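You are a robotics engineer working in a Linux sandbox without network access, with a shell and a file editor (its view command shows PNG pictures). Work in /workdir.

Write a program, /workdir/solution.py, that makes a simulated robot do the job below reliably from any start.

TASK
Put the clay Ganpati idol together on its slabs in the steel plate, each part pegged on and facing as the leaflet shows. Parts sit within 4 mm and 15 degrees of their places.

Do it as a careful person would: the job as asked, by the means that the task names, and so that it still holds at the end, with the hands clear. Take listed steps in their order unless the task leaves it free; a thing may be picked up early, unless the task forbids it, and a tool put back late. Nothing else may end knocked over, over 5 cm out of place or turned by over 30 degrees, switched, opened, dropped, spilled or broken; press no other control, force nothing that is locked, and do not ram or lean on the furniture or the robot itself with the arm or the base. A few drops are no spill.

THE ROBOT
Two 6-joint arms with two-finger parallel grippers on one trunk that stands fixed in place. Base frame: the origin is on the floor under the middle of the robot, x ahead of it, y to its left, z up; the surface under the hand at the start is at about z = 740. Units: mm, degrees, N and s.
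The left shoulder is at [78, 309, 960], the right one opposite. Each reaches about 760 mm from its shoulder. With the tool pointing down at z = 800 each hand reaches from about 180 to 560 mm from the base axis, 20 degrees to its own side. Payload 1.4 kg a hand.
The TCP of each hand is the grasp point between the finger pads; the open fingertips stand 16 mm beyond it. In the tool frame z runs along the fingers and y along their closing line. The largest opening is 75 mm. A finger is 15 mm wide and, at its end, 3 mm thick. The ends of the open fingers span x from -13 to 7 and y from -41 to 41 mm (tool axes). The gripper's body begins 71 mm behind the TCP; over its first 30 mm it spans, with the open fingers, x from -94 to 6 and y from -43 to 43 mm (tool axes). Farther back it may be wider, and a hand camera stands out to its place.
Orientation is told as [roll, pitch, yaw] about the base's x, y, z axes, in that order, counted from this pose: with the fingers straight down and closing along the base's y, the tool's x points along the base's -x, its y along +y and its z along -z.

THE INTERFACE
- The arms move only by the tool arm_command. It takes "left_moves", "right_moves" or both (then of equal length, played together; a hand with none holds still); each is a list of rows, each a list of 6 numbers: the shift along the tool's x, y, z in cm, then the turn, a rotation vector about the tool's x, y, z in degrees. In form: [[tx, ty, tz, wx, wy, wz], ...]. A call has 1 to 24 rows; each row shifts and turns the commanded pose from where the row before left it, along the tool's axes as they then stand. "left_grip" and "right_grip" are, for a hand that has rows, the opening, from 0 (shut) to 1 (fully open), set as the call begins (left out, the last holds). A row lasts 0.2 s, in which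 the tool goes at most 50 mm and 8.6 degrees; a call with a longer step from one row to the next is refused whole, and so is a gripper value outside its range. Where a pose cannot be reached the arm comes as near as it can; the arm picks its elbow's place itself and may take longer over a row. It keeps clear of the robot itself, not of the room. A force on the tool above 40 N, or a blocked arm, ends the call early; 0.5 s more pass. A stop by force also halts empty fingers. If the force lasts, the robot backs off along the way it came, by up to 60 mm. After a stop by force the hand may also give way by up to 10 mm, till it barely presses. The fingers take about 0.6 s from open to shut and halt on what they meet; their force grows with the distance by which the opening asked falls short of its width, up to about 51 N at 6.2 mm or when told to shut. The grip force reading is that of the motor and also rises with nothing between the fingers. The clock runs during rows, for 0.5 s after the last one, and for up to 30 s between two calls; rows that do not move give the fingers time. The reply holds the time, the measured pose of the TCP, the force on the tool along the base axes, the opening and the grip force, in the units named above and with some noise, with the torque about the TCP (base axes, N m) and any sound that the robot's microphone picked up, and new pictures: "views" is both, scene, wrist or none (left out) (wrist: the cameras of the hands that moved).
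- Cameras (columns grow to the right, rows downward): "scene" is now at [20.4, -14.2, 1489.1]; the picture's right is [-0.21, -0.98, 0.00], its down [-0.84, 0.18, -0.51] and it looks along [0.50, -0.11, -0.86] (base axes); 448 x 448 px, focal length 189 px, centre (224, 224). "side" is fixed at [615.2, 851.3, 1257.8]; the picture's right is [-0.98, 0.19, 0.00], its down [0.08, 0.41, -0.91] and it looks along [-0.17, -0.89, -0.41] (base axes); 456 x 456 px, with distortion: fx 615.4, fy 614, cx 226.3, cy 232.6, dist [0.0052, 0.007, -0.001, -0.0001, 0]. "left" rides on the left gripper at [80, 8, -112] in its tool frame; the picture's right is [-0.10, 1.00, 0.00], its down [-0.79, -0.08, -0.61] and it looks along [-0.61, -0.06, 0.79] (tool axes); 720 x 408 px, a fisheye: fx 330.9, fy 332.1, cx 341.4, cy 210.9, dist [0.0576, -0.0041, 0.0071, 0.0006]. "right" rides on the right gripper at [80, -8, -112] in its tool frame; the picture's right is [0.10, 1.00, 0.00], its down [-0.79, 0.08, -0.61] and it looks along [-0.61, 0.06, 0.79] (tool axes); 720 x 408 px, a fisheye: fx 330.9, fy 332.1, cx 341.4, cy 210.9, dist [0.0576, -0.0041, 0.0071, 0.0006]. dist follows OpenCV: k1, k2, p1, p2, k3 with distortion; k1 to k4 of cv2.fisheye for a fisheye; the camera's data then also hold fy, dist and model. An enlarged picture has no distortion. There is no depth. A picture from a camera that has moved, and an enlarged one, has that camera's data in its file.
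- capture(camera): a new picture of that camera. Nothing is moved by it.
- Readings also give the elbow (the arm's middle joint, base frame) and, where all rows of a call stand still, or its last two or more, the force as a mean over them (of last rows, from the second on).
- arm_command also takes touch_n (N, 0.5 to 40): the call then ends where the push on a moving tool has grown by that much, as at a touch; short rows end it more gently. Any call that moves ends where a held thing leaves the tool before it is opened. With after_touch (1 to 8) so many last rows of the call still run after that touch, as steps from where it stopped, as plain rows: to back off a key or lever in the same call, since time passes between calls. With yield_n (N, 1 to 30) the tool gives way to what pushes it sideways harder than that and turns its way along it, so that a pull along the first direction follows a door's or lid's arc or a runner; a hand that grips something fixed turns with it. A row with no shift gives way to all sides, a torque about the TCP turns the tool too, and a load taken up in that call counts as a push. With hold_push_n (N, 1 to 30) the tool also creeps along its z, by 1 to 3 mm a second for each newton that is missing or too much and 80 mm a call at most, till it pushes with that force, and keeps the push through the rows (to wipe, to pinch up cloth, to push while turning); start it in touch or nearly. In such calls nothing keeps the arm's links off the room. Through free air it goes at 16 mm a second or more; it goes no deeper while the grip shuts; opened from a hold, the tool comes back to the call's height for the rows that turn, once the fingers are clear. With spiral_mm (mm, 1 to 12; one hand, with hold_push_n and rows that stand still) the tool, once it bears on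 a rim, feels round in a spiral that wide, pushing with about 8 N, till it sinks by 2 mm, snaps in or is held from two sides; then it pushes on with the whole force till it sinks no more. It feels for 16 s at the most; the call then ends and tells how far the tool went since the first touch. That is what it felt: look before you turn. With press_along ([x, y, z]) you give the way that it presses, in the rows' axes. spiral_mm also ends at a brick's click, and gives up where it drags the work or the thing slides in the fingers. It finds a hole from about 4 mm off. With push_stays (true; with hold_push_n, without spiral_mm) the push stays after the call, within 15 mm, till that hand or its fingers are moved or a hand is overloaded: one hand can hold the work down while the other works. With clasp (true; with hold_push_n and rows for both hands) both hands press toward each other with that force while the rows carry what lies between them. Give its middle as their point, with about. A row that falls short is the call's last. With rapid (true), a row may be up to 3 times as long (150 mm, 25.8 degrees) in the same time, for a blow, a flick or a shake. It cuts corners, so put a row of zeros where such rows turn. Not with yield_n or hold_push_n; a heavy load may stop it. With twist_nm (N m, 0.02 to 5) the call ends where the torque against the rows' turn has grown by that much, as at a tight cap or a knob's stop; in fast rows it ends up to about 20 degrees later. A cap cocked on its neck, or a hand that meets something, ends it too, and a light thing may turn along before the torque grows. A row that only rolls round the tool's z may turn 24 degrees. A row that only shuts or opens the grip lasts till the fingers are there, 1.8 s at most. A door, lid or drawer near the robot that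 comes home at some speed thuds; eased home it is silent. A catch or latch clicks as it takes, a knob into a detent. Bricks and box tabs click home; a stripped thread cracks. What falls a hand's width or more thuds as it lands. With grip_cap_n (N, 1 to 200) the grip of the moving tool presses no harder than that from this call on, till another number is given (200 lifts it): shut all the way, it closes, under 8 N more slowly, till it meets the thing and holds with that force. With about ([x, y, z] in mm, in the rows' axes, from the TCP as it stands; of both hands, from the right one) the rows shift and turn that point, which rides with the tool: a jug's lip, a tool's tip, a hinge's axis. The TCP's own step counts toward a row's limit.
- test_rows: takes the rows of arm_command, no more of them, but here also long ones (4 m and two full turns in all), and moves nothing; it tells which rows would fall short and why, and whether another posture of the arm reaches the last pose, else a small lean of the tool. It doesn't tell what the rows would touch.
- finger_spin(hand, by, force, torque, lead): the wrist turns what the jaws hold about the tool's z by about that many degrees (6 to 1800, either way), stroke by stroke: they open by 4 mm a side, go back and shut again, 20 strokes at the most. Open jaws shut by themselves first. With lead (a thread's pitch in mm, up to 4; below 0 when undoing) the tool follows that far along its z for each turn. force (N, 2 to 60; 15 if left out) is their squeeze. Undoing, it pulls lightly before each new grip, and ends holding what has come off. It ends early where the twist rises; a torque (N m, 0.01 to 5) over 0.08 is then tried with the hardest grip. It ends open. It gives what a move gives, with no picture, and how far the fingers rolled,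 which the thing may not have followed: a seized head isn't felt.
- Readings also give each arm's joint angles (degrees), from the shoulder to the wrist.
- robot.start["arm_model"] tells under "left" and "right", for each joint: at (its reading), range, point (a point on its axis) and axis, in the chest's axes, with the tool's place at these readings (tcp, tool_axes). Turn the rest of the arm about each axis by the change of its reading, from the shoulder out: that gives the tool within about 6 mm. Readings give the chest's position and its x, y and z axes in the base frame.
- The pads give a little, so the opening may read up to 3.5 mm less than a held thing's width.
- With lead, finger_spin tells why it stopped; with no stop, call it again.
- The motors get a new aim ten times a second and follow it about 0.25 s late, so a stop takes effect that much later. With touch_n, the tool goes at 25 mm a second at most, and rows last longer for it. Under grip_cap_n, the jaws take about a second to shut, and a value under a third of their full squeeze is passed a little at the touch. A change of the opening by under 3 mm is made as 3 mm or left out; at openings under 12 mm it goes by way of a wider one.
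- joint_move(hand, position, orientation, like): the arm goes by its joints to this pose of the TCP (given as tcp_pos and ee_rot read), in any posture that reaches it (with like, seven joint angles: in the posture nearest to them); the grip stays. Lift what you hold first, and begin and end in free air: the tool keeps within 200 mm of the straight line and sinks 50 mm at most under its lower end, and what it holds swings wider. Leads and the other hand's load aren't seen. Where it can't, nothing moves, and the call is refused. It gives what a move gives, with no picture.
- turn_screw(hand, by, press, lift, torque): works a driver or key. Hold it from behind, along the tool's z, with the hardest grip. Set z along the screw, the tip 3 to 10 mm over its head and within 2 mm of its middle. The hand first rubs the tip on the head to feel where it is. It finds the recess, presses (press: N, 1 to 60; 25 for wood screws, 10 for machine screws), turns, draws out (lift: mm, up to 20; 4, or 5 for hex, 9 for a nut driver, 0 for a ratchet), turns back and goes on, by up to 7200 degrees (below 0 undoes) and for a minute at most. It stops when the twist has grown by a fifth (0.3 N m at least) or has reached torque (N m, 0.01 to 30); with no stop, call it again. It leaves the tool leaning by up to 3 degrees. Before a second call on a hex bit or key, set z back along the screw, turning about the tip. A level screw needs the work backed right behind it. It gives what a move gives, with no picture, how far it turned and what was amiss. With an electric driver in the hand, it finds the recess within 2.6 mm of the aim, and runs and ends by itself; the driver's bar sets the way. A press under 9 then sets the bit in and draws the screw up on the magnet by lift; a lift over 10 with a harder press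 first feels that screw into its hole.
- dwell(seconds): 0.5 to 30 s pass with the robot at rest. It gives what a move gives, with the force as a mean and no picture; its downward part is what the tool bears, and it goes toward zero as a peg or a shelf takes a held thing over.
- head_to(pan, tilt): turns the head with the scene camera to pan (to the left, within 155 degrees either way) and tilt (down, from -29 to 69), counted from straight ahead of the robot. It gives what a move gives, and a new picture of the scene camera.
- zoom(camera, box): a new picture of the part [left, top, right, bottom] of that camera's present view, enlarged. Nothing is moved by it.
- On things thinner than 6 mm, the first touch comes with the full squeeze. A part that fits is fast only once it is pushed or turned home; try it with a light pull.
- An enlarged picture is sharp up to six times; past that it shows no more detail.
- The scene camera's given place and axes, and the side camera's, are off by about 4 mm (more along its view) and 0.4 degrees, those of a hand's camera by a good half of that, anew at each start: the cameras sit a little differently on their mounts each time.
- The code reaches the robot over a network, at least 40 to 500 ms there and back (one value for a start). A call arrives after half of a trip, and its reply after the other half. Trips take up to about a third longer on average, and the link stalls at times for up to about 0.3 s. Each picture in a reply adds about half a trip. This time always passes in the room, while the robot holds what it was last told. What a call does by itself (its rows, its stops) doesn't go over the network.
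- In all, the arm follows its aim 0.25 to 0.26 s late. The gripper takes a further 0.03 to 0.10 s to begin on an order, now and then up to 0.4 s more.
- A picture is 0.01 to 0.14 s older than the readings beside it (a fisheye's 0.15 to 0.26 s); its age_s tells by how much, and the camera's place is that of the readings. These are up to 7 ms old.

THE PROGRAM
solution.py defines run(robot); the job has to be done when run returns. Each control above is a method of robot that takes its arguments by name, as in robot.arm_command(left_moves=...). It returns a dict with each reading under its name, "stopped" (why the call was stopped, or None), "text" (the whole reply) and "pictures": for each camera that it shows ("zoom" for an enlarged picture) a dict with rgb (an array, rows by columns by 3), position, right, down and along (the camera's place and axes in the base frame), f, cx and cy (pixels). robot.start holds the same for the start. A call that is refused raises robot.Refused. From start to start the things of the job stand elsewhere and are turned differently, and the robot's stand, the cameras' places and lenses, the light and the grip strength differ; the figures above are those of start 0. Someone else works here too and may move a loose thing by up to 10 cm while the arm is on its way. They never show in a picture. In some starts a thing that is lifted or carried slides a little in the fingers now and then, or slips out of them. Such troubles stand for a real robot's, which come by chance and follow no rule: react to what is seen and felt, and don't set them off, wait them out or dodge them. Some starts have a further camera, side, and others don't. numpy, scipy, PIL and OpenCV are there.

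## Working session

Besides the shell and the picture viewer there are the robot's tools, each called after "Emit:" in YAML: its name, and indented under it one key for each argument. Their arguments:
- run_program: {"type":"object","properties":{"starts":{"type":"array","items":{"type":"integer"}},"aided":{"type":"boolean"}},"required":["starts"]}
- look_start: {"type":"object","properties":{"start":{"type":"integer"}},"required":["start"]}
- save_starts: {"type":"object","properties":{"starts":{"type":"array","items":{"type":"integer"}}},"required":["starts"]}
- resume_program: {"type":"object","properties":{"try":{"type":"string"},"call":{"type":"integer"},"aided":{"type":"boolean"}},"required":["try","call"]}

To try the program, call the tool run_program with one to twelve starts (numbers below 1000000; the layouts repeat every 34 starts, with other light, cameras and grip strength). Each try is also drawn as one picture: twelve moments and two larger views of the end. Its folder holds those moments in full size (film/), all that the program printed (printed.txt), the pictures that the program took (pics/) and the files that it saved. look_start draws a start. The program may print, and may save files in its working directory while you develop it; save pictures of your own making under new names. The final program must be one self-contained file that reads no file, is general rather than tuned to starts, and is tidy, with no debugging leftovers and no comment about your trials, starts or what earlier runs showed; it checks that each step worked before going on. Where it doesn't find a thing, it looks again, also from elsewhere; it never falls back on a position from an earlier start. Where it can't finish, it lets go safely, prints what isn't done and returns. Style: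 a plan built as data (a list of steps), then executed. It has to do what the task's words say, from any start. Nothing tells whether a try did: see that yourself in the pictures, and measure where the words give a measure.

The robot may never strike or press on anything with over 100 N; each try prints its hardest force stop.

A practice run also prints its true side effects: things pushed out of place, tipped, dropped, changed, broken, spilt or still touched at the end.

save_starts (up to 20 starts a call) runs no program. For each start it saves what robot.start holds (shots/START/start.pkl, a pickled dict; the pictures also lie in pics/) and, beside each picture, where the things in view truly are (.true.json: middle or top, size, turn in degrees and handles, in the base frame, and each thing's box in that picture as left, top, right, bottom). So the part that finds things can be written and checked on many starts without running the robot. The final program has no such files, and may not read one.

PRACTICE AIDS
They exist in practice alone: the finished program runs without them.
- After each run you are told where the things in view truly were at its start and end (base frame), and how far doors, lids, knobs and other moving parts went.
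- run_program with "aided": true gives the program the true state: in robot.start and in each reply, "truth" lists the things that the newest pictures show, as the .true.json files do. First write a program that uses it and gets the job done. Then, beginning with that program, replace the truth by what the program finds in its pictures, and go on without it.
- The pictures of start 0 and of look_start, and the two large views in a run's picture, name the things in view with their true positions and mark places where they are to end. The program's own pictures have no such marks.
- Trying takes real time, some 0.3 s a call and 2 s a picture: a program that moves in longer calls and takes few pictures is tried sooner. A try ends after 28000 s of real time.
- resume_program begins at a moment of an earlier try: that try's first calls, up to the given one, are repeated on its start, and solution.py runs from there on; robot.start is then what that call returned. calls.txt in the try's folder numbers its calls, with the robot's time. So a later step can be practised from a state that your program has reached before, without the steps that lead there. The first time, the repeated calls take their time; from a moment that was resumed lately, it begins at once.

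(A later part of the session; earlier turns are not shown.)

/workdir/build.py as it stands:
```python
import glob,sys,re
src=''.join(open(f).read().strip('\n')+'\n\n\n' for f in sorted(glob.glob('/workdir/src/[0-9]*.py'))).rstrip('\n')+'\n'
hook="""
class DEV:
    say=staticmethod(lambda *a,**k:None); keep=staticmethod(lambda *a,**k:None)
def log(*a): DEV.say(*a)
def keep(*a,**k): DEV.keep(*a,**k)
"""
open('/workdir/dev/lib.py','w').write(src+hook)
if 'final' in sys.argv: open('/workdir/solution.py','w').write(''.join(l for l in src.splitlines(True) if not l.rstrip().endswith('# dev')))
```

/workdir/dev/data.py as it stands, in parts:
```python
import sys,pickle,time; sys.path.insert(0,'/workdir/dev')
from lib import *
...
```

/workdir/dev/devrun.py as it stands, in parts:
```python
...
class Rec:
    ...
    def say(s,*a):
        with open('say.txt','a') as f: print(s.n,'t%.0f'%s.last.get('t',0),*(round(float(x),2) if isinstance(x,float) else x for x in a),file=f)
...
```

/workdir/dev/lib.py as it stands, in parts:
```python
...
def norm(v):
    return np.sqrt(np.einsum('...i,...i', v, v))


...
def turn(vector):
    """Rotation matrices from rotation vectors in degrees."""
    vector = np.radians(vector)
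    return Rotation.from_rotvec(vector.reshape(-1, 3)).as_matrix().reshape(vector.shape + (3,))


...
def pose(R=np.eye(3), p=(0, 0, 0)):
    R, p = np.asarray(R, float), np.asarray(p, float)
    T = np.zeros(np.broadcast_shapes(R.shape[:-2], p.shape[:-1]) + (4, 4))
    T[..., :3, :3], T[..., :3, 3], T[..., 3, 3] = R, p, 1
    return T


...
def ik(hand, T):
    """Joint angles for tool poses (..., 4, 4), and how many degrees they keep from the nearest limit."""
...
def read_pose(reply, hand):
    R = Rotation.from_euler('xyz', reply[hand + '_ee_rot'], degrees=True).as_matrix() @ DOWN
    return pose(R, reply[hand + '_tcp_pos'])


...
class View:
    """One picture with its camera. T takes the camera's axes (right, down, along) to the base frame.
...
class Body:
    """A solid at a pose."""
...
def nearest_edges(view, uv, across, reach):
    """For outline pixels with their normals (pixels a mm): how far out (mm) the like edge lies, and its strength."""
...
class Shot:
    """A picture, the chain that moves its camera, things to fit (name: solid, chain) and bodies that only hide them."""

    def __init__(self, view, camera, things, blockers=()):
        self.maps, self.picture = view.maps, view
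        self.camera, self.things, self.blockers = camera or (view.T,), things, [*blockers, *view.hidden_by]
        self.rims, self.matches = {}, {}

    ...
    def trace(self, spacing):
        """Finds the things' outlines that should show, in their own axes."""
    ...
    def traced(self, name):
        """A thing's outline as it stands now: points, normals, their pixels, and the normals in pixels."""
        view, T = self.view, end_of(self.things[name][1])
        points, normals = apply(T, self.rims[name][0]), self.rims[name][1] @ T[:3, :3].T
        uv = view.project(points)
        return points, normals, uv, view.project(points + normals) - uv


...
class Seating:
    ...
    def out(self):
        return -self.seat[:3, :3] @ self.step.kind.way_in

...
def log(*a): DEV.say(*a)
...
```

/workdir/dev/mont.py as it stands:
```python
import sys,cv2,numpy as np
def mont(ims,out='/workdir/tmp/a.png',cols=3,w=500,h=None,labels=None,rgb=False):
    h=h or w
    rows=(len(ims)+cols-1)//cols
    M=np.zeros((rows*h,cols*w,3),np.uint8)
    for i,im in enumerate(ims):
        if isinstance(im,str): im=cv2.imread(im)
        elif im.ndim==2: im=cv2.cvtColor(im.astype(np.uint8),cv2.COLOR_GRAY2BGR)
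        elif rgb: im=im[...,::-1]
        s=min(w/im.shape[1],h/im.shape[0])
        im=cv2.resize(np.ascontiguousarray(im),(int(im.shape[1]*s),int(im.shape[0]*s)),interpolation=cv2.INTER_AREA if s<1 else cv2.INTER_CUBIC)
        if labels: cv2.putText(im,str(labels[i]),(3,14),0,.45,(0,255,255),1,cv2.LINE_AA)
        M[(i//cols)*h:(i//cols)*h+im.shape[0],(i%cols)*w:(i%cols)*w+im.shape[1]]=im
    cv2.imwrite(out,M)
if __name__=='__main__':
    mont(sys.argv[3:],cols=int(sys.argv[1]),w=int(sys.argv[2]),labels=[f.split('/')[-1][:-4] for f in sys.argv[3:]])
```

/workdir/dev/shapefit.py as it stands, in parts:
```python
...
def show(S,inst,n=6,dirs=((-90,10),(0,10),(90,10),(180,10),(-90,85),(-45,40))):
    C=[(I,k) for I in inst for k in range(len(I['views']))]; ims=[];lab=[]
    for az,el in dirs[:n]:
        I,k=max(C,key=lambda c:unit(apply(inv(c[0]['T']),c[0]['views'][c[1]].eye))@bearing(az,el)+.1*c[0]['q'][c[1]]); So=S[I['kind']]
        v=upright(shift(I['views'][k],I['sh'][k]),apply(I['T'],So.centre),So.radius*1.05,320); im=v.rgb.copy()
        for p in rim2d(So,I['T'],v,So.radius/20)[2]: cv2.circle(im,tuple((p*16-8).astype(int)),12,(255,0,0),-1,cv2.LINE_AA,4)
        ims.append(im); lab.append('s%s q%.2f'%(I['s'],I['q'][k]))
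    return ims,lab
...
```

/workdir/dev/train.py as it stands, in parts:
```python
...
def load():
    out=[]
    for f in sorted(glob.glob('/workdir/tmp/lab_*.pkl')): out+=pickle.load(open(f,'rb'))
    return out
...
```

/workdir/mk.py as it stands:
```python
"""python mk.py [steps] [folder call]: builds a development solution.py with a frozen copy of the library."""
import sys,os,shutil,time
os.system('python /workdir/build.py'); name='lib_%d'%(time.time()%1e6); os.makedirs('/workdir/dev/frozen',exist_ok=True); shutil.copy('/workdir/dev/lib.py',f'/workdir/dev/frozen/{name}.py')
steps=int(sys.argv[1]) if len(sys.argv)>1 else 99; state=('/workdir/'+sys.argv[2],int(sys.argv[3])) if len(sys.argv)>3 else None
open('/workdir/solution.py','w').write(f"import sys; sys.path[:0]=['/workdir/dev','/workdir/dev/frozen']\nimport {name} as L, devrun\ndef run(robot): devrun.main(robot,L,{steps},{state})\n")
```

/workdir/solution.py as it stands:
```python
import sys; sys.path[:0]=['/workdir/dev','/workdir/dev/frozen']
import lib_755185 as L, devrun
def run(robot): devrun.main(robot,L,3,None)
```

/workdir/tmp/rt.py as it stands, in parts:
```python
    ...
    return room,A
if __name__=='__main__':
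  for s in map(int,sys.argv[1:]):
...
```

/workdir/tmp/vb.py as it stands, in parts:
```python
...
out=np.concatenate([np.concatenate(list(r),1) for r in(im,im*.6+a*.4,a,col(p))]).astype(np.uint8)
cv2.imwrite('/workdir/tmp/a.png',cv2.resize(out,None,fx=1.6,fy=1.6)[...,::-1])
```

```bash
cd /workdir
cut -c1-190 runs/015_start5/say.txt; cat runs/015_start*/printed.txt; python - <<'E'
import json
for s in range(20):
    t=json.load(open(f'shots/{s}/pics/000_scene.true.json')); t=t if isinstance(t,list) else t['things']
    print(s,[(x['name'][:6],round(x['yaw']-t[0]['yaw']),x['size'][:2] if s==0 else '') for x in t if x['name'][:4] in('bell','crow','open','halo')],end='; ')
E
```

```text
25 t17 base 0.52 [ 423.8 -151.9  736.4]
25 t17 base 0.79 [ 434.1 -151.6  736.4]
159 t214 calibrated [0.3 0.4 0.7 0.6 1.1 1.2 0.9 1.4 0.6 0.5 0.2 0.6 0.2 0.5 0.6 0.4 0.3 0.2 0.2] [-3.7  3.5  0. ]
159 t214 STATE right bolster cpu 22
169 t225 seen bolster False 0.98 [-0.5 -2.3 -2.2]
169 t225 seen modak False 0.54 [-2.7 -6.6  7.5]
169 t225 direct [(np.float64(3.9), 'left')]
169 t225 PICK right bolster left 23 5
176 t235 sighted 1.0 [ 0.1  0.4 -0.3] [0.3 0.  0. ]
182 t241 sighted 1.0 [-0.1  0.3 -0.5] [0.3 0.  0. ]
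189 t249 gripped 23.3 22.4 16.2 [-0.6  0.2 -1.1]
195 t255 load 1 0.98 [-0.2 -0.7  0.2] [-0.   1.  -1.4] 22.4
195 t255 onward [(np.float64(1.1), 'seat')]
213 t277 observed 0.82 0.81 idol [-0.3  0.  -0.2 -0.5 -1.4 -1. ] cam [-0.1 -1.9 -1.4] part [-1.4  0.3  1.7  0.1  2.2 -0.1]
213 t277 misfit [39.5  3.6] [ 0.5 -2.  -0.6]
222 t285 observed 0.71 0.77 idol [ 0.1  0.2  0.2  0.7  1.  -0.2] cam [ 0.5 -0.9 -1.6] part [-0.8  0.5 -0.1 -0.2 -0.2  0.1]
222 t285 misfit [16.5  0.9] [ 0.4 -0.7  0.6]
232 t295 lowered 12.88
235 t296 observed 0.73 0.75 idol [ 0.1  0.1 -0.2 -0.5 -0.8  0.2] cam [-0.1 -1.3 -1.4] part [-0.8  0.3  0.3  0.7  0.7 -0.5]
235 t296 misfit [12.4  2.5] [ 0.1 -1.   0.4]
242 t302 observed 0.69 0.76 idol [ 0.  -0.1  0.1  1.2  1.1  0.1] cam [ 0.9 -0.6 -1.1] part [-0.3 -0.3  0.3 -0.4 -0.6  0. ]
242 t302 misfit [13.4  4.4] [ 0.2  0.2 -0.5]
258 t317 lowered -0.97
261 t318 observed 0.81 0.75 idol [ 0.1  0.   0.1 -0.2 -0.4 -0.4] cam [ 0.8 -0.9 -1.5] part [-0.3  0.9 -0.2  0.4  0.1 -0.2]
261 t318 misfit [-0.2  1.1] [1.  0.  0.2]
269 t324 observed 0.76 0.75 idol [-0.1 -0.  -0.1  0.3  0.3  0.3] cam [ 1.  -0.6 -1.2] part [-0.2  0.5  0.1 -0.1  0.2 -0.1]
269 t324 misfit [-0.   0.9] [0.6 0.1 0.1]
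278 t333 lowered -0.42
281 t334 observed 0.77 0.76 idol [ 0.  -0.1  0.1  0.1 -0.1 -0.2] cam [ 1.1 -0.9 -1.6] part [ 0.  -0.1  0.3 -0.1 -0.   0.2]
281 t334 misfit [0.1 0.6] [-0.2  0.4 -0.2]
290 t343 observed 0.68 0.88 idol [-0.   0.1 -0.1 -0.5  0.1  0.6] cam [ 0.5 -0.5 -1. ] part [ 0.8 -0.5 -0.1 -1.  -1.2  0.4]
290 t343 misfit [-0.8  0.5] [ 0.8 -0.2 -0.3]
290 t343 STATE left bolster cpu 30
302 t359 seen bolster False 0.99 [-3.4  1.7  0.8]
302 t359 seen modak False 1.0 [-3.4  1.4  1.3]
302 t359 seen open_arm False 0.97 [-3.3  1.2  0.4]
302 t359 seen ear False 0.94 [-3.3  1.4 -0.4]
302 t359 direct [(np.float64(3.0), 'right')]
302 t359 PICK left bolster right 23 11
309 t371 sighted 1.0 [-0.1  0.1  0.2] [0.  0.  0.1]
315 t376 sighted 1.0 [ 0.1 -0.1  0.4] [-0.1 -0.2  0. ]
322 t384 gripped 23.3 22.4 16.4 [ 0.9  0.4 -1.5]
328 t390 load 1 1.0 [0.9 0.1 0.6] [-0.2 -1.  -0.6] 22.4
328 t390 onward [(np.float64(0.6), 'seat')]
351 t421 observed 0.81 0.86 idol [-0.  -0.1  0.3 -0.7  0.5  0.3] cam [1.6 2.5 1.9] part [ 0.2  1.   0.3 -0.2 -0.2 -0.5]
351 t421 misfit [38.7  2.6] [-0.9 -0.3 -0.9]
358 t427 observed 0.88 0.82 idol [ 0.1 -0.  -0.3  0.  -0.9  0.2] cam [1.9 1.2 1.9] part [ 0.4 -0.6  0.2 -0.1  0.3  0. ]
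358 t427 misfit [17.3  2.2] [ 0.4 -0.5  0.1]
372 t440 lowered -1.21
375 t441 observed 0.84 0.82 idol [-0.   0.1  0.1 -0.1  0.5 -0. ] cam [1.6 1.4 1.6] part [-0.   1.1 -0.6 -0.3 -0.3 -0. ]
375 t441 misfit [-1.1  0.4] [-1.1  0.2  0.5]
385 t450 observed 0.86 0.82 idol [ 0.1 -0.1 -0.1  0.2 -0.8 -0.4] cam [1.8 0.7 1.3] part [ 0.1 -0.1 -0.7 -0.3 -0.6  0.1]
385 t450 misfit [-1.   0.6] [-0.9 -0.  -0.1]
385 t450 STATE belly cpu 36
395 t462 seen belly False 0.99 [-1.1 -0.5 -0.4]
395 t462 direct [(np.float64(1.2), 'left'), (np.float64(0.8), 'right')]
395 t462 PICK belly right 55 24
405 t479 sighted 0.99 [2.8 1.7 2. ] [ 0.2 -0.1  0.1]
412 t487 sighted 1.0 [ 1.2 -1.1 -0. ] [-0.  -0.1  0.1]
418 t493 sighted 0.97 [ 0.2 -0.4  0.1] [ 0.1 -0.   0.1]
425 t501 gripped 55.4 53.2 16.6 [-0.4  0.9 -1.4]
432 t508 load 1 0.93 [ 0.2 -0.6 -0.1] [ 0.2 -2.4 -0.1] 52.8
432 t508 onward [(np.float64(0.2), 'seat')]
446 t524 observed 0.78 0.76 idol [ 0.2  0.2  0.  -0.1  1.1  0.4] cam [ 1.   1.2 -0. ] part [-0.   0.6  0.   0.   0.6 -0.1]
446 t524 misfit [34.   5.4] [-0.5  1.   0.2]
454 t531 observed 0.8 0.75 idol [ 0.1  0.2 -0.  -0.  -0.5  0.1] cam [1.  0.4 0.3] part [ 0.1 -0.3 -0.1  0.   0.1 -0.3]
454 t531 misfit [15.7  1.2] [-0.3 -0.1 -0.1]
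469 t546 lowered 0.23
472 t547 observed 0.81 0.84 idol [ 0.1  0.1 -0.2  0.1 -0.7  0.1] cam [0.6 0.  0.7] part [ 0.1 -0.9 -0.1  0.4 -0.5 -0.3]
472 t547 misfit [0.  0.8] [ 0.1 -0.9  0.2]
481 t555 observed 0.85 0.73 idol [-0.2 -0.   0.3 -0.2  1.  -0.5] cam [0.6 0.8 0.2] part [-0.3  0.8  0.5 -0.3  0.  -0.5]
481 t555 misfit [-0.3  0.3] [-0.1 -0.   0.7]
481 t555 END cpu 43
0 [('belly ', -1, [56.0, 56.0]), ('open-h', -1, [23.0, 82.0]), ('crown', -2, [43.0, 43.0])]; 1 [('belly ', -2, ''), ('open-h', -2, ''), ('crown', -42, '')]; 2 [('belly ', 2, ''), ('open-h', 2, ''), ('crown', 2, '')]; 3 [('belly ', 0, ''), ('open-h', 0, ''), ('crown', 201, '')]; 4 [('belly ', -1, ''), ('open-h', -1, ''), ('crown', -1, '')]; 5 [('belly ', -2, ''), ('open-h', -2, ''), ('crown', -2, '')]; 6 [('belly ', 0, ''), ('open-h', 3, ''), ('crown', 3, '')]; 7 [('belly ', 0, ''), ('open-h', 0, ''), ('crown', 192, '')]; 8 [('belly ', -1, ''), ('open-h', -1, ''), ('crown', -1, '')]; 9 [('belly ', 0, ''), ('open-h', 1, ''), ('crown', 1, '')]; 10 [('belly ', 0, ''), ('open-h', 0, ''), ('crown', 262, '')]; 11 [('belly ', 2, ''), ('open-h', 0, ''), ('crown', 49, '')]; 12 [('belly ', 0, ''), ('open-h', 3, ''), ('crown', 0, '')]; 13 [('belly ', 1, ''), ('open-h', 1, ''), ('crown', 1, '')]; 14 [('belly ', -2, ''), ('open-h', -1, ''), ('crown', -78, '')]; 15 [('belly ', -1, ''), ('open-h', -4, ''), ('crown', -4, '')]; 16 [('belly ', 1, ''), ('open-h', 3, ''), ('crown', 3, '')]; 17 [('belly ', 2, ''), ('open-h', 2, ''), ('crown', 2, '')]; 18 [('belly ', 0, ''), ('open-h', -2, ''), ('crown', -2, '')]; 19 [('belly ', 0, ''), ('open-h', 0, ''), ('crown', 166, '')]; 
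```

```bash
cd /workdir && cat > dev/show.py <<'E'
"""python dev/show.py run n1 n2 ...: draws the fits logged at those call numbers;  c a b: creep lines"""
import sys; sys.path.insert(0,'/workdir/dev')
from data import *
import lib
def body(t): return Body(getattr(lib,t[0]).solid,t[1])
def view_of(d):
    v=View(cv2.imdecode(d['jpg'],1),d['T'],d['f'],d['c']); v.hand=d['hand']; v.hidden_by=[body(t) for t in d['hidden']]; return v
def shot_of(s):
    sh=Shot(view_of(s['view']),(),{n:(getattr(lib,k).solid,(T,)) for n,(k,T) in s['things'].items()},[body(t) for t in s['blockers']]); sh.trace(1.5); return sh
def draw(sh,size=380):
    im=sh.picture.rgb.copy(); k=size/im.shape[1]; im=cv2.resize(im,(size,size),interpolation=cv2.INTER_AREA if k<1 else cv2.INTER_LINEAR)
    for n in sh.rims:
        _,_,uv,d=sh.traced(n); m,s=nearest_edges(sh.picture,uv,d,.9)
        for p,a in zip(uv,(s>.2)&(abs(m)<.8)): cv2.circle(im,tuple((p*k*16-8).astype(int)),10,(0,255,0) if a else (255,0,0),-1,cv2.LINE_AA,4)
    return im
def sheet(ims,cols=4,out='/workdir/tmp/a.png'):
    cols=min(cols,len(ims)); ims=ims+[ims[0]*0]*(-len(ims)%cols); cv2.imwrite(out,np.concatenate([np.concatenate(ims[i:i+cols],1) for i in range(0,len(ims),cols)])[...,::-1])
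if __name__=='__main__':
    L=load('/workdir/runs/'+sys.argv[1])
    if sys.argv[2]=='c':
        for e in L:
            if e['_name']=='creep' and int(sys.argv[3])<=e['_n']<=int(sys.argv[4]): l,a,p,f=e['v']; print(e['_n'],'%.1f'%l,a,'%.1f'%p,f)
    else:
        ims=[]
        for e in L:
            if 'shots' in e and str(e['_n']) in sys.argv[2:]:
                for s in e['shots'][-2:]: im=draw(shot_of(s)); cv2.putText(im,'%d %s'%(e['_n'],e['_name']),(4,14),0,.45,(255,255,0)); ims.append(im)
        sheet(ims)
E
python dev/show.py 015_start5 c 213 285; python dev/show.py 015_start5 222 235 242 261
```

```text
214 18.4 [-1.1  0.4 -0. ] 0.0 [-2.8  3.1  0.4]
215 8.9 [ 1.8  0.5 -0. ] -2.6 [ 2.7 -1.8 -0.4]
216 2.1 [ 1.9  0.1 -0. ] -2.4 [ 0.6 -0.7 -0.1]
217 1.2 [ 3.2  2.7 -0. ] -1.1 [-4.1  3.6 -1.8]
218 2.2 [-0.6  1.6 -0. ] 1.1 [-1.1  1.3  1. ]
219 -0.8 [-0.8 -0.   0. ] 0.3 [-1.5  0.3 -0.6]
222 1.9 [-0.9 -0.1  0. ] 0.0 [-0.1  0.1 -0.5]
223 -2.2 [ 1.5  0.1 -0. ] -2.6 [ 0.  -0.1  0.2]
224 0.2 [ 0.8  1.3 -0. ] -0.3 [-2.6  2.6  0.1]
225 1.2 [-0.3  0.7 -0. ] 0.9 [-3.2  3.2 -0.9]
226 1.4 [-2.2 -0.5  0. ] 2.4 [0.2 0.3 0.4]
227 16.4 [-1.4 -2.4  0. ] 0.0 [-2.3  2.   0. ]
228 14.5 [-1.8 -1.3  0. ] -0.1 [ 1.3 -1.9  0.4]
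229 13.6 [-1.1 -0.7  0. ] 0.9 [1.1 0.3 0.6]
230 13.8 [-0.9 -0.3  0. ] 2.8 [ 1.2 -0.8  1.3]
231 14.4 [-2.2 -1.8  0. ] 5.2 [ 1.4 -1.2 -0.7]
235 5.7 [-3.  -3.8  0. ] 0.0 [ 0.   0.2 -0. ]
236 0.9 [ 2.7  1.  -0. ] -1.8 [-4.   2.1  0.4]
237 -1.0 [-0.2  1.6  0. ] -2.8 [-1.6  1.4 -0.5]
238 -1.7 [ 0.5  2.2 -0. ] -3.5 [ 0.1 -0.5  0.9]
239 0.0 [ 0.3  0.1 -0. ] -1.8 [0.2 0.1 0.5]
242 -0.8 [ 3.1 -1.6 -0. ] 0.0 [-0.3  0.2 -0.1]
243 4.2 [ 1.   2.3 -0. ] 5.0 [-1.6  0.4  0. ]
244 1.8 [ 0.4  0.3 -0. ] 4.2 [-0.1 -0.5 -0.5]
245 2.0 [-0.1  0.1  0. ] 5.8 [-3.8  2.9 -0.8]
246 1.3 [-0.6 -0.4  0. ] 6.6 [-1.9  2.1  0.3]
247 -0.0 [-1.  -0.2  0. ] 6.6 [-2.   1.3  0.7]
248 0.0 [-0.5  0.2  0. ] 6.7 [ 0.8 -0.5  0.5]
248 15.0 [-0.5  0.2  0. ] 0.0 [ 0.8 -0.5  0.5]
249 11.7 [ 1.   0.2 -0. ] -1.5 [ 1.7 -0.4 -0.2]
250 9.1 [ 0.2 -1.1 -0. ] -2.4 [-3.2  1.2  0.1]
251 8.8 [ 0.5 -0.6 -0. ] -0.9 [-1.2  1.5 -1.2]
252 6.1 [ 0.5 -0.2 -0. ] -1.7 [-2.9  0.1 -0.5]
253 5.2 [ 0.4 -0.7 -0. ] -0.8 [-1.3  1.2  0. ]
254 3.6 [ 0.3 -0.8 -0. ] -0.7 [-3.7  2.4 -0.5]
255 0.7 [ 0.3 -0.5 -0. ] -1.7 [-1.1  0.1  0.1]
256 1.4 [ 1.7  1.9 -0. ] -0.3 [ 1.7 -2.9  1.6]
257 1.5 [ 0.8  0.3 -0. ] 1.2 [ 0.5 -0.3  2.2]
258 0.5 [ 0.7 -0.1 -0. ] 1.7 [-3.   1.4  1.9]
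261 18.1 [-0.8 -2.1  0. ] 0.0 [-0.4  0.   1.6]
262 16.9 [ 1.4  0.3 -0. ] 1.7 [ 0.2 -0.5  0.1]
263 16.8 [ 0.8 -0.8 -0. ] 4.7 [-3.1  1.9 -0.1]
264 13.7 [ 0.7 -0.5 -0. ] 4.6 [-1.2  0.2  0.1]
265 14.5 [ 0.7 -1.1 -0. ] 8.4 [ 1.  -0.7 -0.4]
269 -14.3 [ 0.6 -2.3 -0. ] 0.0 [ 0.7 -0.8  0.1]
270 -13.3 [ 2.7  0.3 -0. ] 1.0 [-0.3  1.2  0.4]
271 -13.7 [ 1.8 -0.6 -0. ] 0.5 [-3.8  1.8  0.3]
272 -13.7 [ 1.9 -0.5 -0. ] 0.6 [-2.7  1.8 -0.9]
272 1.3 [ 1.9 -0.5 -0. ] 0.0 [-2.7  1.8 -0.9]
273 1.3 [ 1.8 -0.5 -0. ] 1.3 [-1.8  1.4  1.1]
274 2.4 [ 1.5  0.  -0. ] 3.7 [ 0.8 -0.6  2.1]
275 1.4 [ 1.9 -0.5 -0. ] 4.5 [-0.8  1.   2.8]
276 1.2 [ 1.8 -0.7 -0. ] 5.8 [-1.2  1.7  2.6]
277 1.1 [ 1.5 -0.8 -0. ] 6.8 [-0.9  1.6  3.3]
282 14.0 [ 0.  0. -0.] 0.0 [ 0.8 -0.6  0.1]
283 14.1 [ 0.4 -1.8  1.1] 4.1 [ 0.3 -0.2 -0.7]
284 13.8 [ 2.  -2.8  1.5] 7.8 [-0.4  0.5 -0.8]
285 6.7 [-0.1  1.2 -0.7] 4.7 [ 2.6 -2.8 -1.5]
```

View /workdir/tmp/a.png

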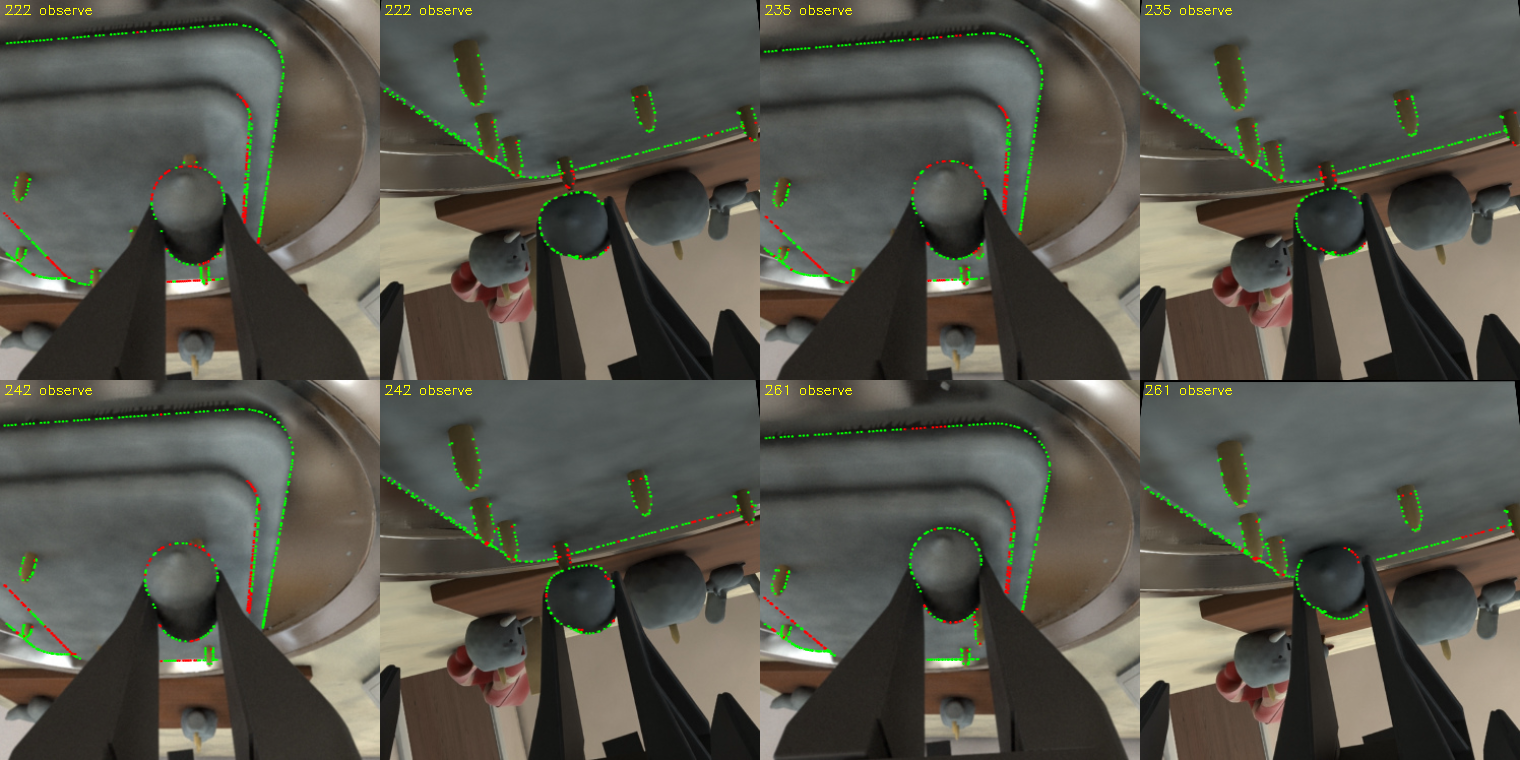

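```bash
cd /workdir && cat > tmp/cr.py <<'E'
import sys; sys.path.insert(0,'dev')
from data import *
np.set_printoptions(precision=2,suppress=True,linewidth=200)
def track(L,h):
    aim=None; out=[]
    for e in L:
        if e['_name']=='joint_move' and e['_args']['hand']==h: aim=read_pose({h+'_tcp_pos':e['_args']['position'],h+'_ee_rot':e['_args']['orientation']},h)
        if e['_name']=='arm_command' and h+'_moves' in e['_args'] and aim is not None:
            for r in e['_args'][h+'_moves']: aim=aim@pose(turn(np.array(r[3:])),10*np.array(r[:3]))
            T=read_pose(e,h); out.append((e['_n'],e['t'],e['_args'][h+'_moves'],ik(h,aim)[0],ik(h,T)[0],T,aim,e))
    return out
if __name__=='__main__':
  L=load('runs/'+sys.argv[1]); O=track(L,sys.argv[2])
  for p,o in zip(O,O[1:]):
    if int(sys.argv[3])<=o[0]<=int(sys.argv[4]): print(o[0],'%.1f'%(o[1]-p[1]),len(o[2]),'daim',o[3]-p[3],'dq',o[4]-p[4],'lag',o[3]-o[4],'dp',np.round((o[5]-p[5])[:3,3],1))
E
python tmp/cr.py 015_start5 left 214 262 | sed 's/  */ /g'
```

```text
214 1.8 2 daim [-0. 1.5 -2.29 1.49 -1.51 -1.33] dq [ 0.12 1.83 -2.68 1.52 -1.19 -1. ] lag [-0.16 0.09 0.03 -0.06 -0.21 -0.29] dp [-1.2 -2.7 -4. ]
215 1.1 2 daim [ 0.03 0.18 1.24 -1.29 -0.22 -0.05] dq [-0.14 0.31 1.48 -1.35 -0. -0.05] lag [ 0.01 -0.03 -0.2 -0. -0.42 -0.29] dp [-2.4 0.2 -9.6]
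216 1.1 2 daim [ 0.17 0.31 1.07 -1.58 -0.21 -0.02] dq [ 0.17 0.07 1.52 -1.67 -0.52 0.02] lag [ 0.01 0.21 -0.66 0.09 -0.11 -0.33] dp [-0.1 0.4 -6.9]
217 0.9 1 daim [ 0.05 0.29 -0.07 -0.35 0.17 -0.03] dq [-0.2 0.2 -0.16 -0.26 0.1 -0.42] lag [ 0.26 0.29 -0.58 -0. -0.04 0.06] dp [-0.6 -2.1 -0.8]
218 0.9 1 daim [ 0.27 0.1 0.08 -0.15 0.1 0.37] dq [ 0.33 0.3 -0.78 0.26 -0.07 0.11] lag [ 0.21 0.1 0.28 -0.42 0.14 0.32] dp [3.6 1. 1.2]
219 0.8 1 daim [ 0.01 -0.1 0.65 -0.36 0.12 0.3 ] dq [ 0.05 0.07 0.46 -0.34 0.25 0.12] lag [ 0.17 -0.07 0.47 -0.44 0. 0.5 ] dp [ 0.3 1.5 -2.9]
220 1.3 3 daim [0. 0. 0. 0. 0. 0.] dq [0. 0. 0. 0. 0. 0.] lag [ 0.17 -0.07 0.47 -0.44 0. 0.5 ] dp [0. 0. 0.]
223 1.6 1 daim [ 0.17 0.29 -0.17 0.15 -0.82 0.39] dq [ 0.13 0.25 0.66 -0.45 -0.51 0.62] lag [ 0.2 -0.03 -0.37 0.17 -0.3 0.27] dp [-1.1 1.2 -5.3]
224 1.0 1 daim [ 0.2 0.35 -0.65 0.33 -0.41 0.07] dq [ 0.07 0.03 -0.47 0.19 -0.19 -0.12] lag [ 0.34 0.3 -0.54 0.3 -0.52 0.47] dp [ 1. -0.8 2.2]
225 1.4 1 daim [ 0.19 0.27 -0.5 0.48 -0.26 0.16] dq [ 0.28 0.45 -1.12 0.96 -0.76 0.51] lag [ 0.24 0.11 0.07 -0.17 -0.01 0.12] dp [0.9 0.4 1.1]
226 0.9 1 daim [-0.05 -0.05 0.34 -0.27 0.3 -0.22] dq [ 0.13 -0.02 0.01 -0.13 -0.01 -0.02] lag [ 0.06 0.08 0.4 -0.31 0.29 -0.08] dp [1.3 0.6 0.3]
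227 0.8 1 daim [ 0. -0.2 -0.51 0.71 -0. 0. ] dq [ 0.08 0.02 -0.13 0.6 -0.05 0.08] lag [-0.02 -0.14 0.02 -0.19 0.33 -0.15] dp [-0.9 1.7 -0.1]
228 0.9 1 daim [-0.29 -0.06 0.54 -0.74 0.31 -0.37] dq [-0.22 0.05 0.32 -0.73 0.53 -0.49] lag [-0.09 -0.25 0.24 -0.2 0.11 -0.04] dp [ 0.2 -1.4 -1.7]
229 0.8 1 daim [-0.14 -0. 0.43 -0.41 -0.09 0.02] dq [-0.09 0.08 0.03 -0.1 0. -0.16] lag [-0.14 -0.32 0.63 -0.52 0.02 0.15] dp [-0.7 -0.7 -0.8]
230 0.9 1 daim [-0.09 -0.02 0.47 -0.44 -0.07 0.23] dq [-0.07 -0.08 0.15 -0.13 0.06 0.18] lag [-0.16 -0.26 0.95 -0.83 -0.12 0.2 ] dp [-0.2 -0.4 0.1]
231 0.9 1 daim [-0.04 0.01 0.4 -0.36 -0.09 0.09] dq [ 0.16 -0.39 0.73 -0.51 -0.12 0.07] lag [-0.36 0.14 0.62 -0.68 -0.08 0.22] dp [0.7 1.1 0.4]
232 0.9 1 daim [ 0. -0.25 -0.51 0.76 -0. 0. ] dq [-0.11 0.1 -0.32 0.29 0.07 0.02] lag [-0.24 -0.21 0.43 -0.21 -0.16 0.2 ] dp [-0.6 -0.7 0.4]
233 1.3 3 daim [0. 0. 0. 0. 0. 0.] dq [-0.08 -0. 0.14 -0.09 -0.04 -0.06] lag [-0.16 -0.21 0.3 -0.12 -0.12 0.26] dp [-0.9 -0.5 -0.6]
236 1.5 1 daim [-0.17 0.74 -2.14 1.84 -0.64 -0.1 ] dq [-0.32 0.1 -0.97 1.26 -0.4 0.04] lag [-0.02 0.43 -0.87 0.45 -0.36 0.12] dp [-3.7 -2.5 3.2]
237 0.8 1 daim [ 0.28 0.78 -1.73 1.22 -0.33 0.11] dq [ 0.34 0.98 -2.28 1.35 -0.8 0.22] lag [-0.07 0.24 -0.32 0.33 0.11 0.02] dp [ 2.7 -0.8 2. ]
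238 0.9 1 daim [ 0.01 0.03 -0.11 0.32 0.23 -0.08] dq [-0.11 0.6 -1.51 1.26 0.24 -0.13] lag [ 0.06 -0.34 1.07 -0.61 0.09 0.07] dp [-0.3 -0.4 1. ]
239 0.8 1 daim [ 0.15 -0.49 0.97 -0.53 0.04 0.06] dq [ 0.18 0.15 0.04 0.22 -0.12 0.22] lag [ 0.02 -0.98 2.01 -1.37 0.25 -0.09] dp [ 0.1 2. -1.8]
240 1.5 3 daim [0. 0. 0. 0. 0. 0.] dq [-0.07 -0.53 1.81 -1.04 0.19 -0.06] lag [ 0.09 -0.45 0.2 -0.33 0.06 -0.04] dp [-2.1 1.6 -3.8]
243 1.5 1 daim [ 0.08 0.54 -0.99 0.09 0.01 -0.33] dq [ 0.08 0.09 -0.96 0.06 -0.06 -0.23] lag [ 0.09 -0.01 0.17 -0.3 0.14 -0.13] dp [ 3.2 -2.1 4.3]
244 0.9 1 daim [ 0.17 0.38 -0.46 0.43 0.06 -0.01] dq [ 0.18 0.08 0.38 -0.19 0.03 -0. ] lag [ 0.07 0.29 -0.67 0.33 0.17 -0.14] dp [ 0.5 2.1 -2.6]
245 0.9 1 daim [ 0.03 0.41 -0.52 0.27 0.04 -0. ] dq [ 0.04 0.33 -0.71 0.5 0.02 -0.01] lag [ 0.07 0.37 -0.48 0.09 0.19 -0.14] dp [0.5 0.1 0.1]
246 0.9 1 daim [ 0. 0.14 0.06 -0.14 0.02 -0.01] dq [ 0.04 0.16 -0.19 0.08 0.09 -0.03] lag [ 0.03 0.35 -0.23 -0.13 0.12 -0.11] dp [ 0.5 0.4 -0.7]
247 0.8 1 daim [-0.04 0.03 0.25 -0.25 -0.04 0.03] dq [ 0.01 0.09 0.16 -0.32 -0.07 -0.02] lag [-0.02 0.3 -0.13 -0.07 0.15 -0.07] dp [ 0.2 -0.3 -1.3]
248 0.9 1 daim [-0.06 -0.04 0.07 0.05 0.01 0.04] dq [-0.06 -0.03 0.04 -0.03 0.02 -0.06] lag [-0.03 0.29 -0.1 0.01 0.14 0.03] dp [-0.4 -0.4 0.1]
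249 0.9 1 daim [-0.03 0.05 0.29 -0.25 -0. 0.15] dq [-0.08 -0.06 0.85 -0.68 0.02 -0.03] lag [ 0.03 0.4 -0.67 0.43 0.11 0.21] dp [-1.3 0.1 -3.4]
250 0.9 1 daim [ 0.05 0.22 -0.02 -0.2 -0.02 0.19] dq [ 0.12 0.24 0.11 -0.19 -0.02 0.08] lag [-0.05 0.38 -0.8 0.43 0.11 0.32] dp [ 0.6 1.1 -2.7]
251 0.8 1 daim [-0. 0.1 0.22 -0.32 0. -0. ] dq [-0.03 0.14 -0.21 0.13 -0.06 0.17] lag [-0.01 0.34 -0.37 -0.03 0.18 0.16] dp [-0.2 -0.4 -0.3]
252 0.9 1 daim [-0. 0.11 0.21 -0.32 0. -0. ] dq [-0.03 0.22 0.14 -0.41 0.05 -0.13] lag [ 0.01 0.22 -0.3 0.06 0.13 0.28] dp [ 0.1 -0.4 -2.5]
253 0.9 1 daim [-0. 0.11 0.2 -0.31 0. -0. ] dq [ 0.03 0.18 -0.19 0.17 -0.02 0.09] lag [-0.02 0.15 0.09 -0.42 0.15 0.19] dp [ 0. 0.4 -0.9]
254 1.0 1 daim [-0. 0.11 0.2 -0.31 0. -0. ] dq [ 0.01 0.06 0.28 -0.37 0.03 -0.09] lag [-0.03 0.21 0. -0.36 0.12 0.28] dp [ 0.1 0.1 -1.7]
255 0.9 1 daim [-0. 0.12 0.19 -0.31 0. -0. ] dq [-0.03 0.52 -0.46 0.09 0. 0.03] lag [-0.01 -0.19 0.66 -0.75 0.11 0.25] dp [ 0.1 -0.4 -2.6]
256 0.9 1 daim [ 0. 0.03 0.1 -0.13 -0. 0. ] dq [-0.21 -0.1 0.07 -0.17 0.05 0.01] lag [ 0.2 -0.06 0.68 -0.72 0.06 0.25] dp [-0.9 -1.8 0.7]
257 0.9 1 daim [-0. 0.09 0.15 -0.24 0. -0. ] dq [ 0.16 -0.32 0.7 -0.44 -0.09 0.03] lag [ 0.05 0.34 0.14 -0.52 0.15 0.22] dp [ 0.5 1.3 -0.2]
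258 0.8 1 daim [ 0. 0.09 0.18 -0.26 -0. 0. ] dq [ 0.02 -0.02 0.26 -0.24 -0.01 0.02] lag [ 0.03 0.45 0.05 -0.54 0.16 0.2 ] dp [ 0. 0.3 -1. ]
259 1.3 3 daim [0. 0. 0. 0. 0. 0.] dq [-0.01 0.06 -0.21 0.15 0. -0.01] lag [ 0.04 0.39 0.26 -0.69 0.16 0.21] dp [ 0.1 -0.2 0.4]
262 1.6 1 daim [ 0.04 -0.67 0.79 -0.59 -0.68 0.06] dq [-0.06 -0.3 0.53 -0.41 -0.11 0.05] lag [ 0.14 0.02 0.52 -0.87 -0.41 0.21] dp [-0.6 -0.7 0.5]
```

```bash
cd /workdir && cat > tmp/cr2.py <<'E'
from cr import *
import glob
for d in sorted(glob.glob('runs/015_*')):
  L=load(d)
  for h in HANDS:
    O=track(L,h); out=[]
    for p,o in zip(O,O[1:]):
        if o[0]==p[0]+1 and not np.any(o[2]) and np.any(p[2][-1]) and not any('grip' in k for k in o[-1]['_args']):
            out.append('%d:q3=%.0f,n%d,%.1f'%(o[0],o[4][2],len(p[2]),norm((o[5]-p[5])[:3,3])))
    print(d[-7:],h,' '.join(out[9:]))
L=load('runs/015_start5')
for e in L:
    if e['_name']=='arm_command' and 235<=e['_n']<=241: print(e['_n'],e['left_joint angles'],ik('left',read_pose(e,'left'))[0],e['_args'].get('left_moves')[0])
E
cd /workdir && PYTHONPATH= python -c "import sys; sys.path.insert(0,'tmp'); exec(open('tmp/cr2.py').read())"; sed -n 236,243p runs/015_start5/calls.txt
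```

```text
236 297.8 s arm_command
237 298.6 s arm_command
238 299.5 s arm_command
239 300.3 s arm_command
240 301.8 s arm_command
241 301.9 s zoom
242 302.1 s zoom
243 303.3 s arm_commandTraceback (most recent call last):
  File "<string>", line 1, in <module>
    import sys; sys.path.insert(0,'tmp'); exec(open('tmp/cr2.py').read())
                                          ~~~~^^^^^^^^^^^^^^^^^^^^^^^^^^^
  File "<string>", line 1, in <module>
    import sys; sys.path.insert(0,'tmp'); exec(open('tmp/cr2.py').read())
    ^^^^^^^^^^^^^^^^
  File "/workdir/tmp/cr.py", line 2, in <module>
    from data import *
  File "/workdir/dev/data.py", line 2, in <module>
    from lib import *
  File "/workdir/dev/lib.py", line 9, in <module>
    import cv2
ModuleNotFoundError: No module named 'cv2'
```

```bash
cd /workdir && python tmp/cr2.py
```

```text
_start5 left 82:q3=96,n20,0.3 162:q3=108,n15,0.4 168:q3=91,n3,0.2 175:q3=102,n3,0.7 181:q3=103,n1,0.0 194:q3=101,n5,0.8 220:q3=48,n1,0.0 233:q3=48,n1,1.2 240:q3=45,n1,4.6 259:q3=45,n1,0.5 267:q3=47,n2,0.1 279:q3=47,n1,0.2 288:q3=51,n5,1.0 390:q3=98,n8,0.5 394:q3=89,n12,0.2 443:q3=145,n3,0.6
_start5 right 154:q3=80,n3,0.2 210:q3=89,n3,0.8 297:q3=77,n8,0.2 301:q3=91,n21,0.1 308:q3=117,n3,0.2 314:q3=119,n1,0.2 327:q3=116,n5,0.1 356:q3=88,n1,0.4 373:q3=88,n1,0.0 383:q3=85,n5,0.3 411:q3=72,n3,0.2 417:q3=70,n1,0.4 431:q3=64,n5,0.1 452:q3=108,n1,0.0 470:q3=109,n1,0.2 479:q3=110,n5,0.1
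_start9 left 75:q3=79,n13,0.4 191:q3=85,n4,0.4 234:q3=90,n3,0.2 240:q3=89,n5,0.0 247:q3=107,n3,0.3 253:q3=108,n1,0.0 265:q3=107,n5,0.2 279:q3=94,n4,0.1 393:q3=120,n7,0.1 399:q3=116,n5,0.9 451:q3=63,n3,0.3
_start9 right 141:q3=58,n14,1.1 147:q3=115,n12,0.6 151:q3=96,n20,0.1 158:q3=83,n3,0.1 164:q3=86,n1,0.2 179:q3=84,n5,0.8 200:q3=60,n1,0.1 218:q3=61,n1,0.1 227:q3=56,n5,0.1 314:q3=92,n3,0.1 321:q3=92,n5,0.9 327:q3=95,n1,0.3 339:q3=94,n5,0.5 361:q3=82,n1,0.3 377:q3=82,n1,0.1 386:q3=79,n6,0.1 416:q3=74,n3,0.6 422:q3=71,n1,0.2 439:q3=65,n5,0.2 459:q3=111,n1,0.1 476:q3=113,n1,0.4 485:q3=115,n5,0.1
236 [41.6, 63.7, 0.0, 47.3, 46.0, 68.7, -42.0] [-41.62  63.69  47.25  46.05 -21.23  41.97] [-0.39, -0.23, -0.11, 0.84, -0.13, -0.11]
237 [41.3, 64.6, 0.0, 45.0, 47.4, 68.0, -42.2] [-41.28  64.67  44.98  47.4  -22.03  42.18] [0.02, 0.21, -0.1, 0.27, -0.03, -0.23]
238 [41.4, 65.3, 0.0, 43.3, 48.8, 68.2, -42.1] [-41.39  65.26  43.47  48.66 -21.79  42.05] [0.1, -0.01, -0.05, -0.03, 0.31, -0.18]
239 [41.2, 65.4, 0.0, 43.6, 48.8, 68.1, -42.2] [-41.21  65.41  43.51  48.88 -21.91  42.27] [0.15, 0.05, -0.09, -0.14, -0.01, -0.05]
240 [41.3, 64.8, 0.0, 45.4, 47.8, 68.3, -42.2] [-41.28  64.88  45.32  47.84 -21.72  42.21] [0.0, 0.0, 0.0, 0.0, 0.0, 0.0]
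```

```bash
cd /workdir && cat > tmp/cr3.py <<'E'
from cr import *
import glob
for d in sorted(glob.glob('runs/'+sys.argv[1]+'*')):
  L=load(d); E=[e for e in L if e['_name'] in('creep','observe','state')]; line=[]; on=0
  for e in E:
    if e['_name']=='creep': l,a,p,f=e['v']; line.append('%.1f/%.1f'%(l,norm(a))+('(p%.0f)'%p if p>2.5 else ''))
    else:
        if on and line: print(d[-7:],e['_n'],' '.join(line))
        line=[]; on=e['_name']=='observe'
E
python tmp/cr3.py 015; grep -v -e sighted -e observed runs/015_start9/say.txt | cut -c1-100
```

```text
_start5 222 18.4/1.2 8.9/1.8 2.1/1.9 1.2/4.2 2.2/1.7 -0.8/0.8
_start5 235 1.9/0.9 -2.2/1.5 0.2/1.5 1.2/0.7 1.4/2.3 16.4/2.8 14.5/2.2 13.6/1.3 13.8/1.0(p3) 14.4/2.8(p5)
_start5 242 5.7/4.8 0.9/2.9 -1.0/1.6 -1.7/2.3 0.0/0.3
_start5 261 -0.8/3.5 4.2/2.5(p5) 1.8/0.5(p4) 2.0/0.2(p6) 1.3/0.7(p7) -0.0/1.0(p7) 0.0/0.5(p7) 15.0/0.5 11.7/1.0 9.1/1.1 8.8/0.8 6.1/0.5 5.2/0.8 3.6/0.9 0.7/0.6 1.4/2.5 1.5/0.8 0.5/0.7
_start5 269 18.1/2.3 16.9/1.4 16.8/1.2(p5) 13.7/0.8(p5) 14.5/1.3(p8)
_start5 281 -14.3/2.4 -13.3/2.8 -13.7/1.9 -13.7/2.0 1.3/2.0 1.3/1.8 2.4/1.5(p4) 1.4/2.0(p5) 1.2/1.9(p6) 1.1/1.7(p7)
_start5 290 14.0/0.0 14.1/2.2(p4) 13.8/3.7(p8) 6.7/1.4(p5) 1.5/0.8(p4)
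_start5 358 17.0/1.1 11.9/1.4 4.5/0.8 0.3/0.7
_start5 375 3.9/1.8 1.0/2.3 -0.1/0.8 -0.6/0.7 -1.2/1.2 -1.0/0.6 14.0/0.6 13.4/0.3 11.2/1.6 10.5/0.7 9.1/0.9 6.4/0.8 5.8/1.5(p3) 3.4/0.6 1.7/0.6 0.3/0.2
_start5 385 14.0/0.0 13.5/1.0(p3) 12.9/0.6(p7) 9.2/0.2(p7) 5.3/0.6(p7) -0.4/1.7(p6)
_start5 454 16.9/1.1 12.2/2.4 5.2/1.2 -1.2/1.7 -1.8/1.4
_start5 472 2.0/1.0 1.4/1.3 -0.5/0.7 -0.3/0.5 15.1/0.5 15.3/1.9 11.8/0.3 11.1/0.4 9.6/0.7 7.8/0.6 5.7/0.6 4.4/0.9 1.6/0.6 1.5/1.0 1.5/1.0(p4) 1.7/1.0(p6)
_start5 481 14.0/0.0 12.0/1.4 6.8/1.6 3.4/1.6 0.8/1.2
_start9 202 16.8/1.5 11.4/0.8 1.1/1.2 1.3/0.4 -0.5/0.9
_start9 220 3.4/0.7 -0.8/1.4 1.4/0.8 1.1/1.5 0.8/0.7 0.1/0.3 15.1/0.3 15.0/1.0 12.9/0.7 10.9/1.5 9.5/0.5 7.1/1.3 3.9/1.4 3.2/0.4 1.2/1.2 1.4/1.2 0.2/0.4
_start9 229 14.0/0.0 13.6/0.7(p4) 11.5/1.1(p5) 10.9/2.0(p9)
_start9 363 13.7/1.2 13.0/2.3(p6) 2.3/1.0(p3) 1.2/0.4(p4) -0.2/0.8(p4)
_start9 379 3.1/0.5 2.4/0.4 1.3/0.6 -0.7/0.2 14.3/0.2 11.9/1.0 11.5/1.0 9.3/0.6 9.0/0.7 7.9/1.0(p3) 4.2/1.1 3.0/0.6 0.8/2.0 1.3/2.2 0.6/0.5(p3)
_start9 388 14.0/0.0 13.7/0.6(p4) 11.4/0.8(p5) 10.5/0.4(p8)
_start9 461 12.7/1.5 8.6/0.3(p3) 2.1/0.6(p3) -0.5/0.2(p3)
_start9 478 3.4/1.3 1.1/0.2 1.1/1.5 -0.4/0.6 15.0/0.6 13.7/0.9 10.9/1.6 8.9/0.9 6.3/1.1 6.1/0.3 4.2/0.3 2.9/0.5 1.5/0.9 1.5/0.0 1.4/0.2(p4)
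_start9 487 14.0/0.0 11.5/2.6 6.8/3.2 3.7/0.8 -0.4/0.7
22 t17 base 0.56 [ 430.3 -143.9  726. ]
22 t17 base 0.79 [ 439.9 -143.7  726.9]
144 t225 calibrated [0.8 0.5 0.7 0.5 0.1 0.4 0.9 0.5 0.6 0.6 0.4 0.3 0.4 0.4 0.4 0.4 0.3 0.2 0.5 1. 
144 t225 STATE right bolster cpu 22
152 t237 seen bolster False 0.97 [ 1.7  0.8 -0.1]
152 t237 seen open_arm False 0.91 [ 2.1  0.  -0. ]
152 t237 seen ear False 0.97 [-1.1  4.4  3.8]
152 t237 seen modak False 0.0 [-0.1 -0.7  0.1]
152 t237 direct [(np.float64(3.1), 'right')]
152 t237 PICK right bolster right 23 0
174 t267 gripped 23.3 22.5 16.3 [-0.3 -0.1 -2.4]
180 t273 load 1 1.0 [ 0.2 -0.3  0.2] [ 0.4  0.6 -0.3] 22.5
180 t273 onward [(np.float64(1.1), 'seat')]
194 t292 misfit [37.9  1.6] [-0.4 -0.6 -0.4]
202 t300 misfit [16.7  1.1] [0.7 0.2 0.5]
217 t315 lowered -1.26
220 t317 misfit [-1.   0.1] [ 0.4  0.5 -0.4]
229 t326 misfit [-0.9  0.2] [1.  0.9 0. ]
229 t326 STATE left bolster cpu 30
241 t342 seen bolster False 0.98 [-5.6 -1.1 -3.9]
241 t342 seen mouse False 0.86 [-4.4 -0.3 -5.7]
241 t342 direct [(np.float64(10.1), 'left')]
241 t342 detours left 21 [(np.float64(36.9), 'rest'), (np.float64(12.3), 'rest'), (np.float64(9.6), 
241 t342 detours right 0 []
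241 t342 PICK left bolster left 23 0
260 t368 gripped 23.3 22.7 16.6 [-0.   0.1 -1.6]
266 t375 load 1 0.86 [-1.5 -0.5  0.3] [ 0.7 -2.   1.3] 22.7
266 t375 onward [(np.float64(32.7), 'rest'), (np.float64(7.8), 'rest'), (np.float64(5.2), 'rest')]
280 t396 load 1 0.93 [-2.1 -1.1 -0.1] [ 1.6  0.7 -0.9] 22.7
289 t405 put down 0.61
296 t413 STATE left bolster cpu 36
315 t442 seen bolster True 0.98 [-0.2  1.8  0.5]
315 t442 direct [(np.float64(8.0), 'left'), (np.float64(2.9), 'right')]
315 t442 PICK left bolster right 23 1
334 t469 gripped 23.3 22.7 16.7 [-0.4 -0.9 -1.5]
340 t476 load 1 0.99 [-0.  -0.5 -0.4] [ 0.7  0.2 -0.5] 22.7
340 t476 onward [(np.float64(0.9), 'seat')]
355 t496 misfit [38.6  1.2] [-1.9  0.   0.8]
363 t504 misfit [16.6  0.7] [ 0.4  0.1 -0.2]
376 t518 lowered -0.95
379 t519 misfit [-0.6  0.4] [ 0.5  0.2 -0.5]
388 t529 misfit [-1.1  0.4] [ 0.2  0.2 -1. ]
388 t529 STATE belly cpu 41
400 t545 seen belly False 0.99 [-2.1 -0.9 -3.3]
400 t545 seen left_leg False 0.26 [16.9 -0.9  3.2]
400 t545 direct [(np.float64(1.3), 'left'), (np.float64(0.9), 'right')]
400 t545 PICK belly right 55 24
433 t593 gripped 55.4 54.2 16.3 [-1.7 -0.7 -3.5]
440 t600 load 1 0.87 [ 0.5 -0.7  0.4] [ 0.3 -2.5  0.4] 54.2
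440 t600 onward [(np.float64(0.2), 'seat')]
454 t618 misfit [35.9  6.5] [-3.6  3.9  0.2]
461 t626 misfit [17.   0.7] [-0.2  0.8 -0.3]
475 t640 lowered -0.12
478 t641 misfit [-0.2  0.2] [ 0.5  0.3 -0.2]
487 t651 misfit [-0.5  0.4] [-0.3  0.1  0. ]
487 t651 END cpu 50
```

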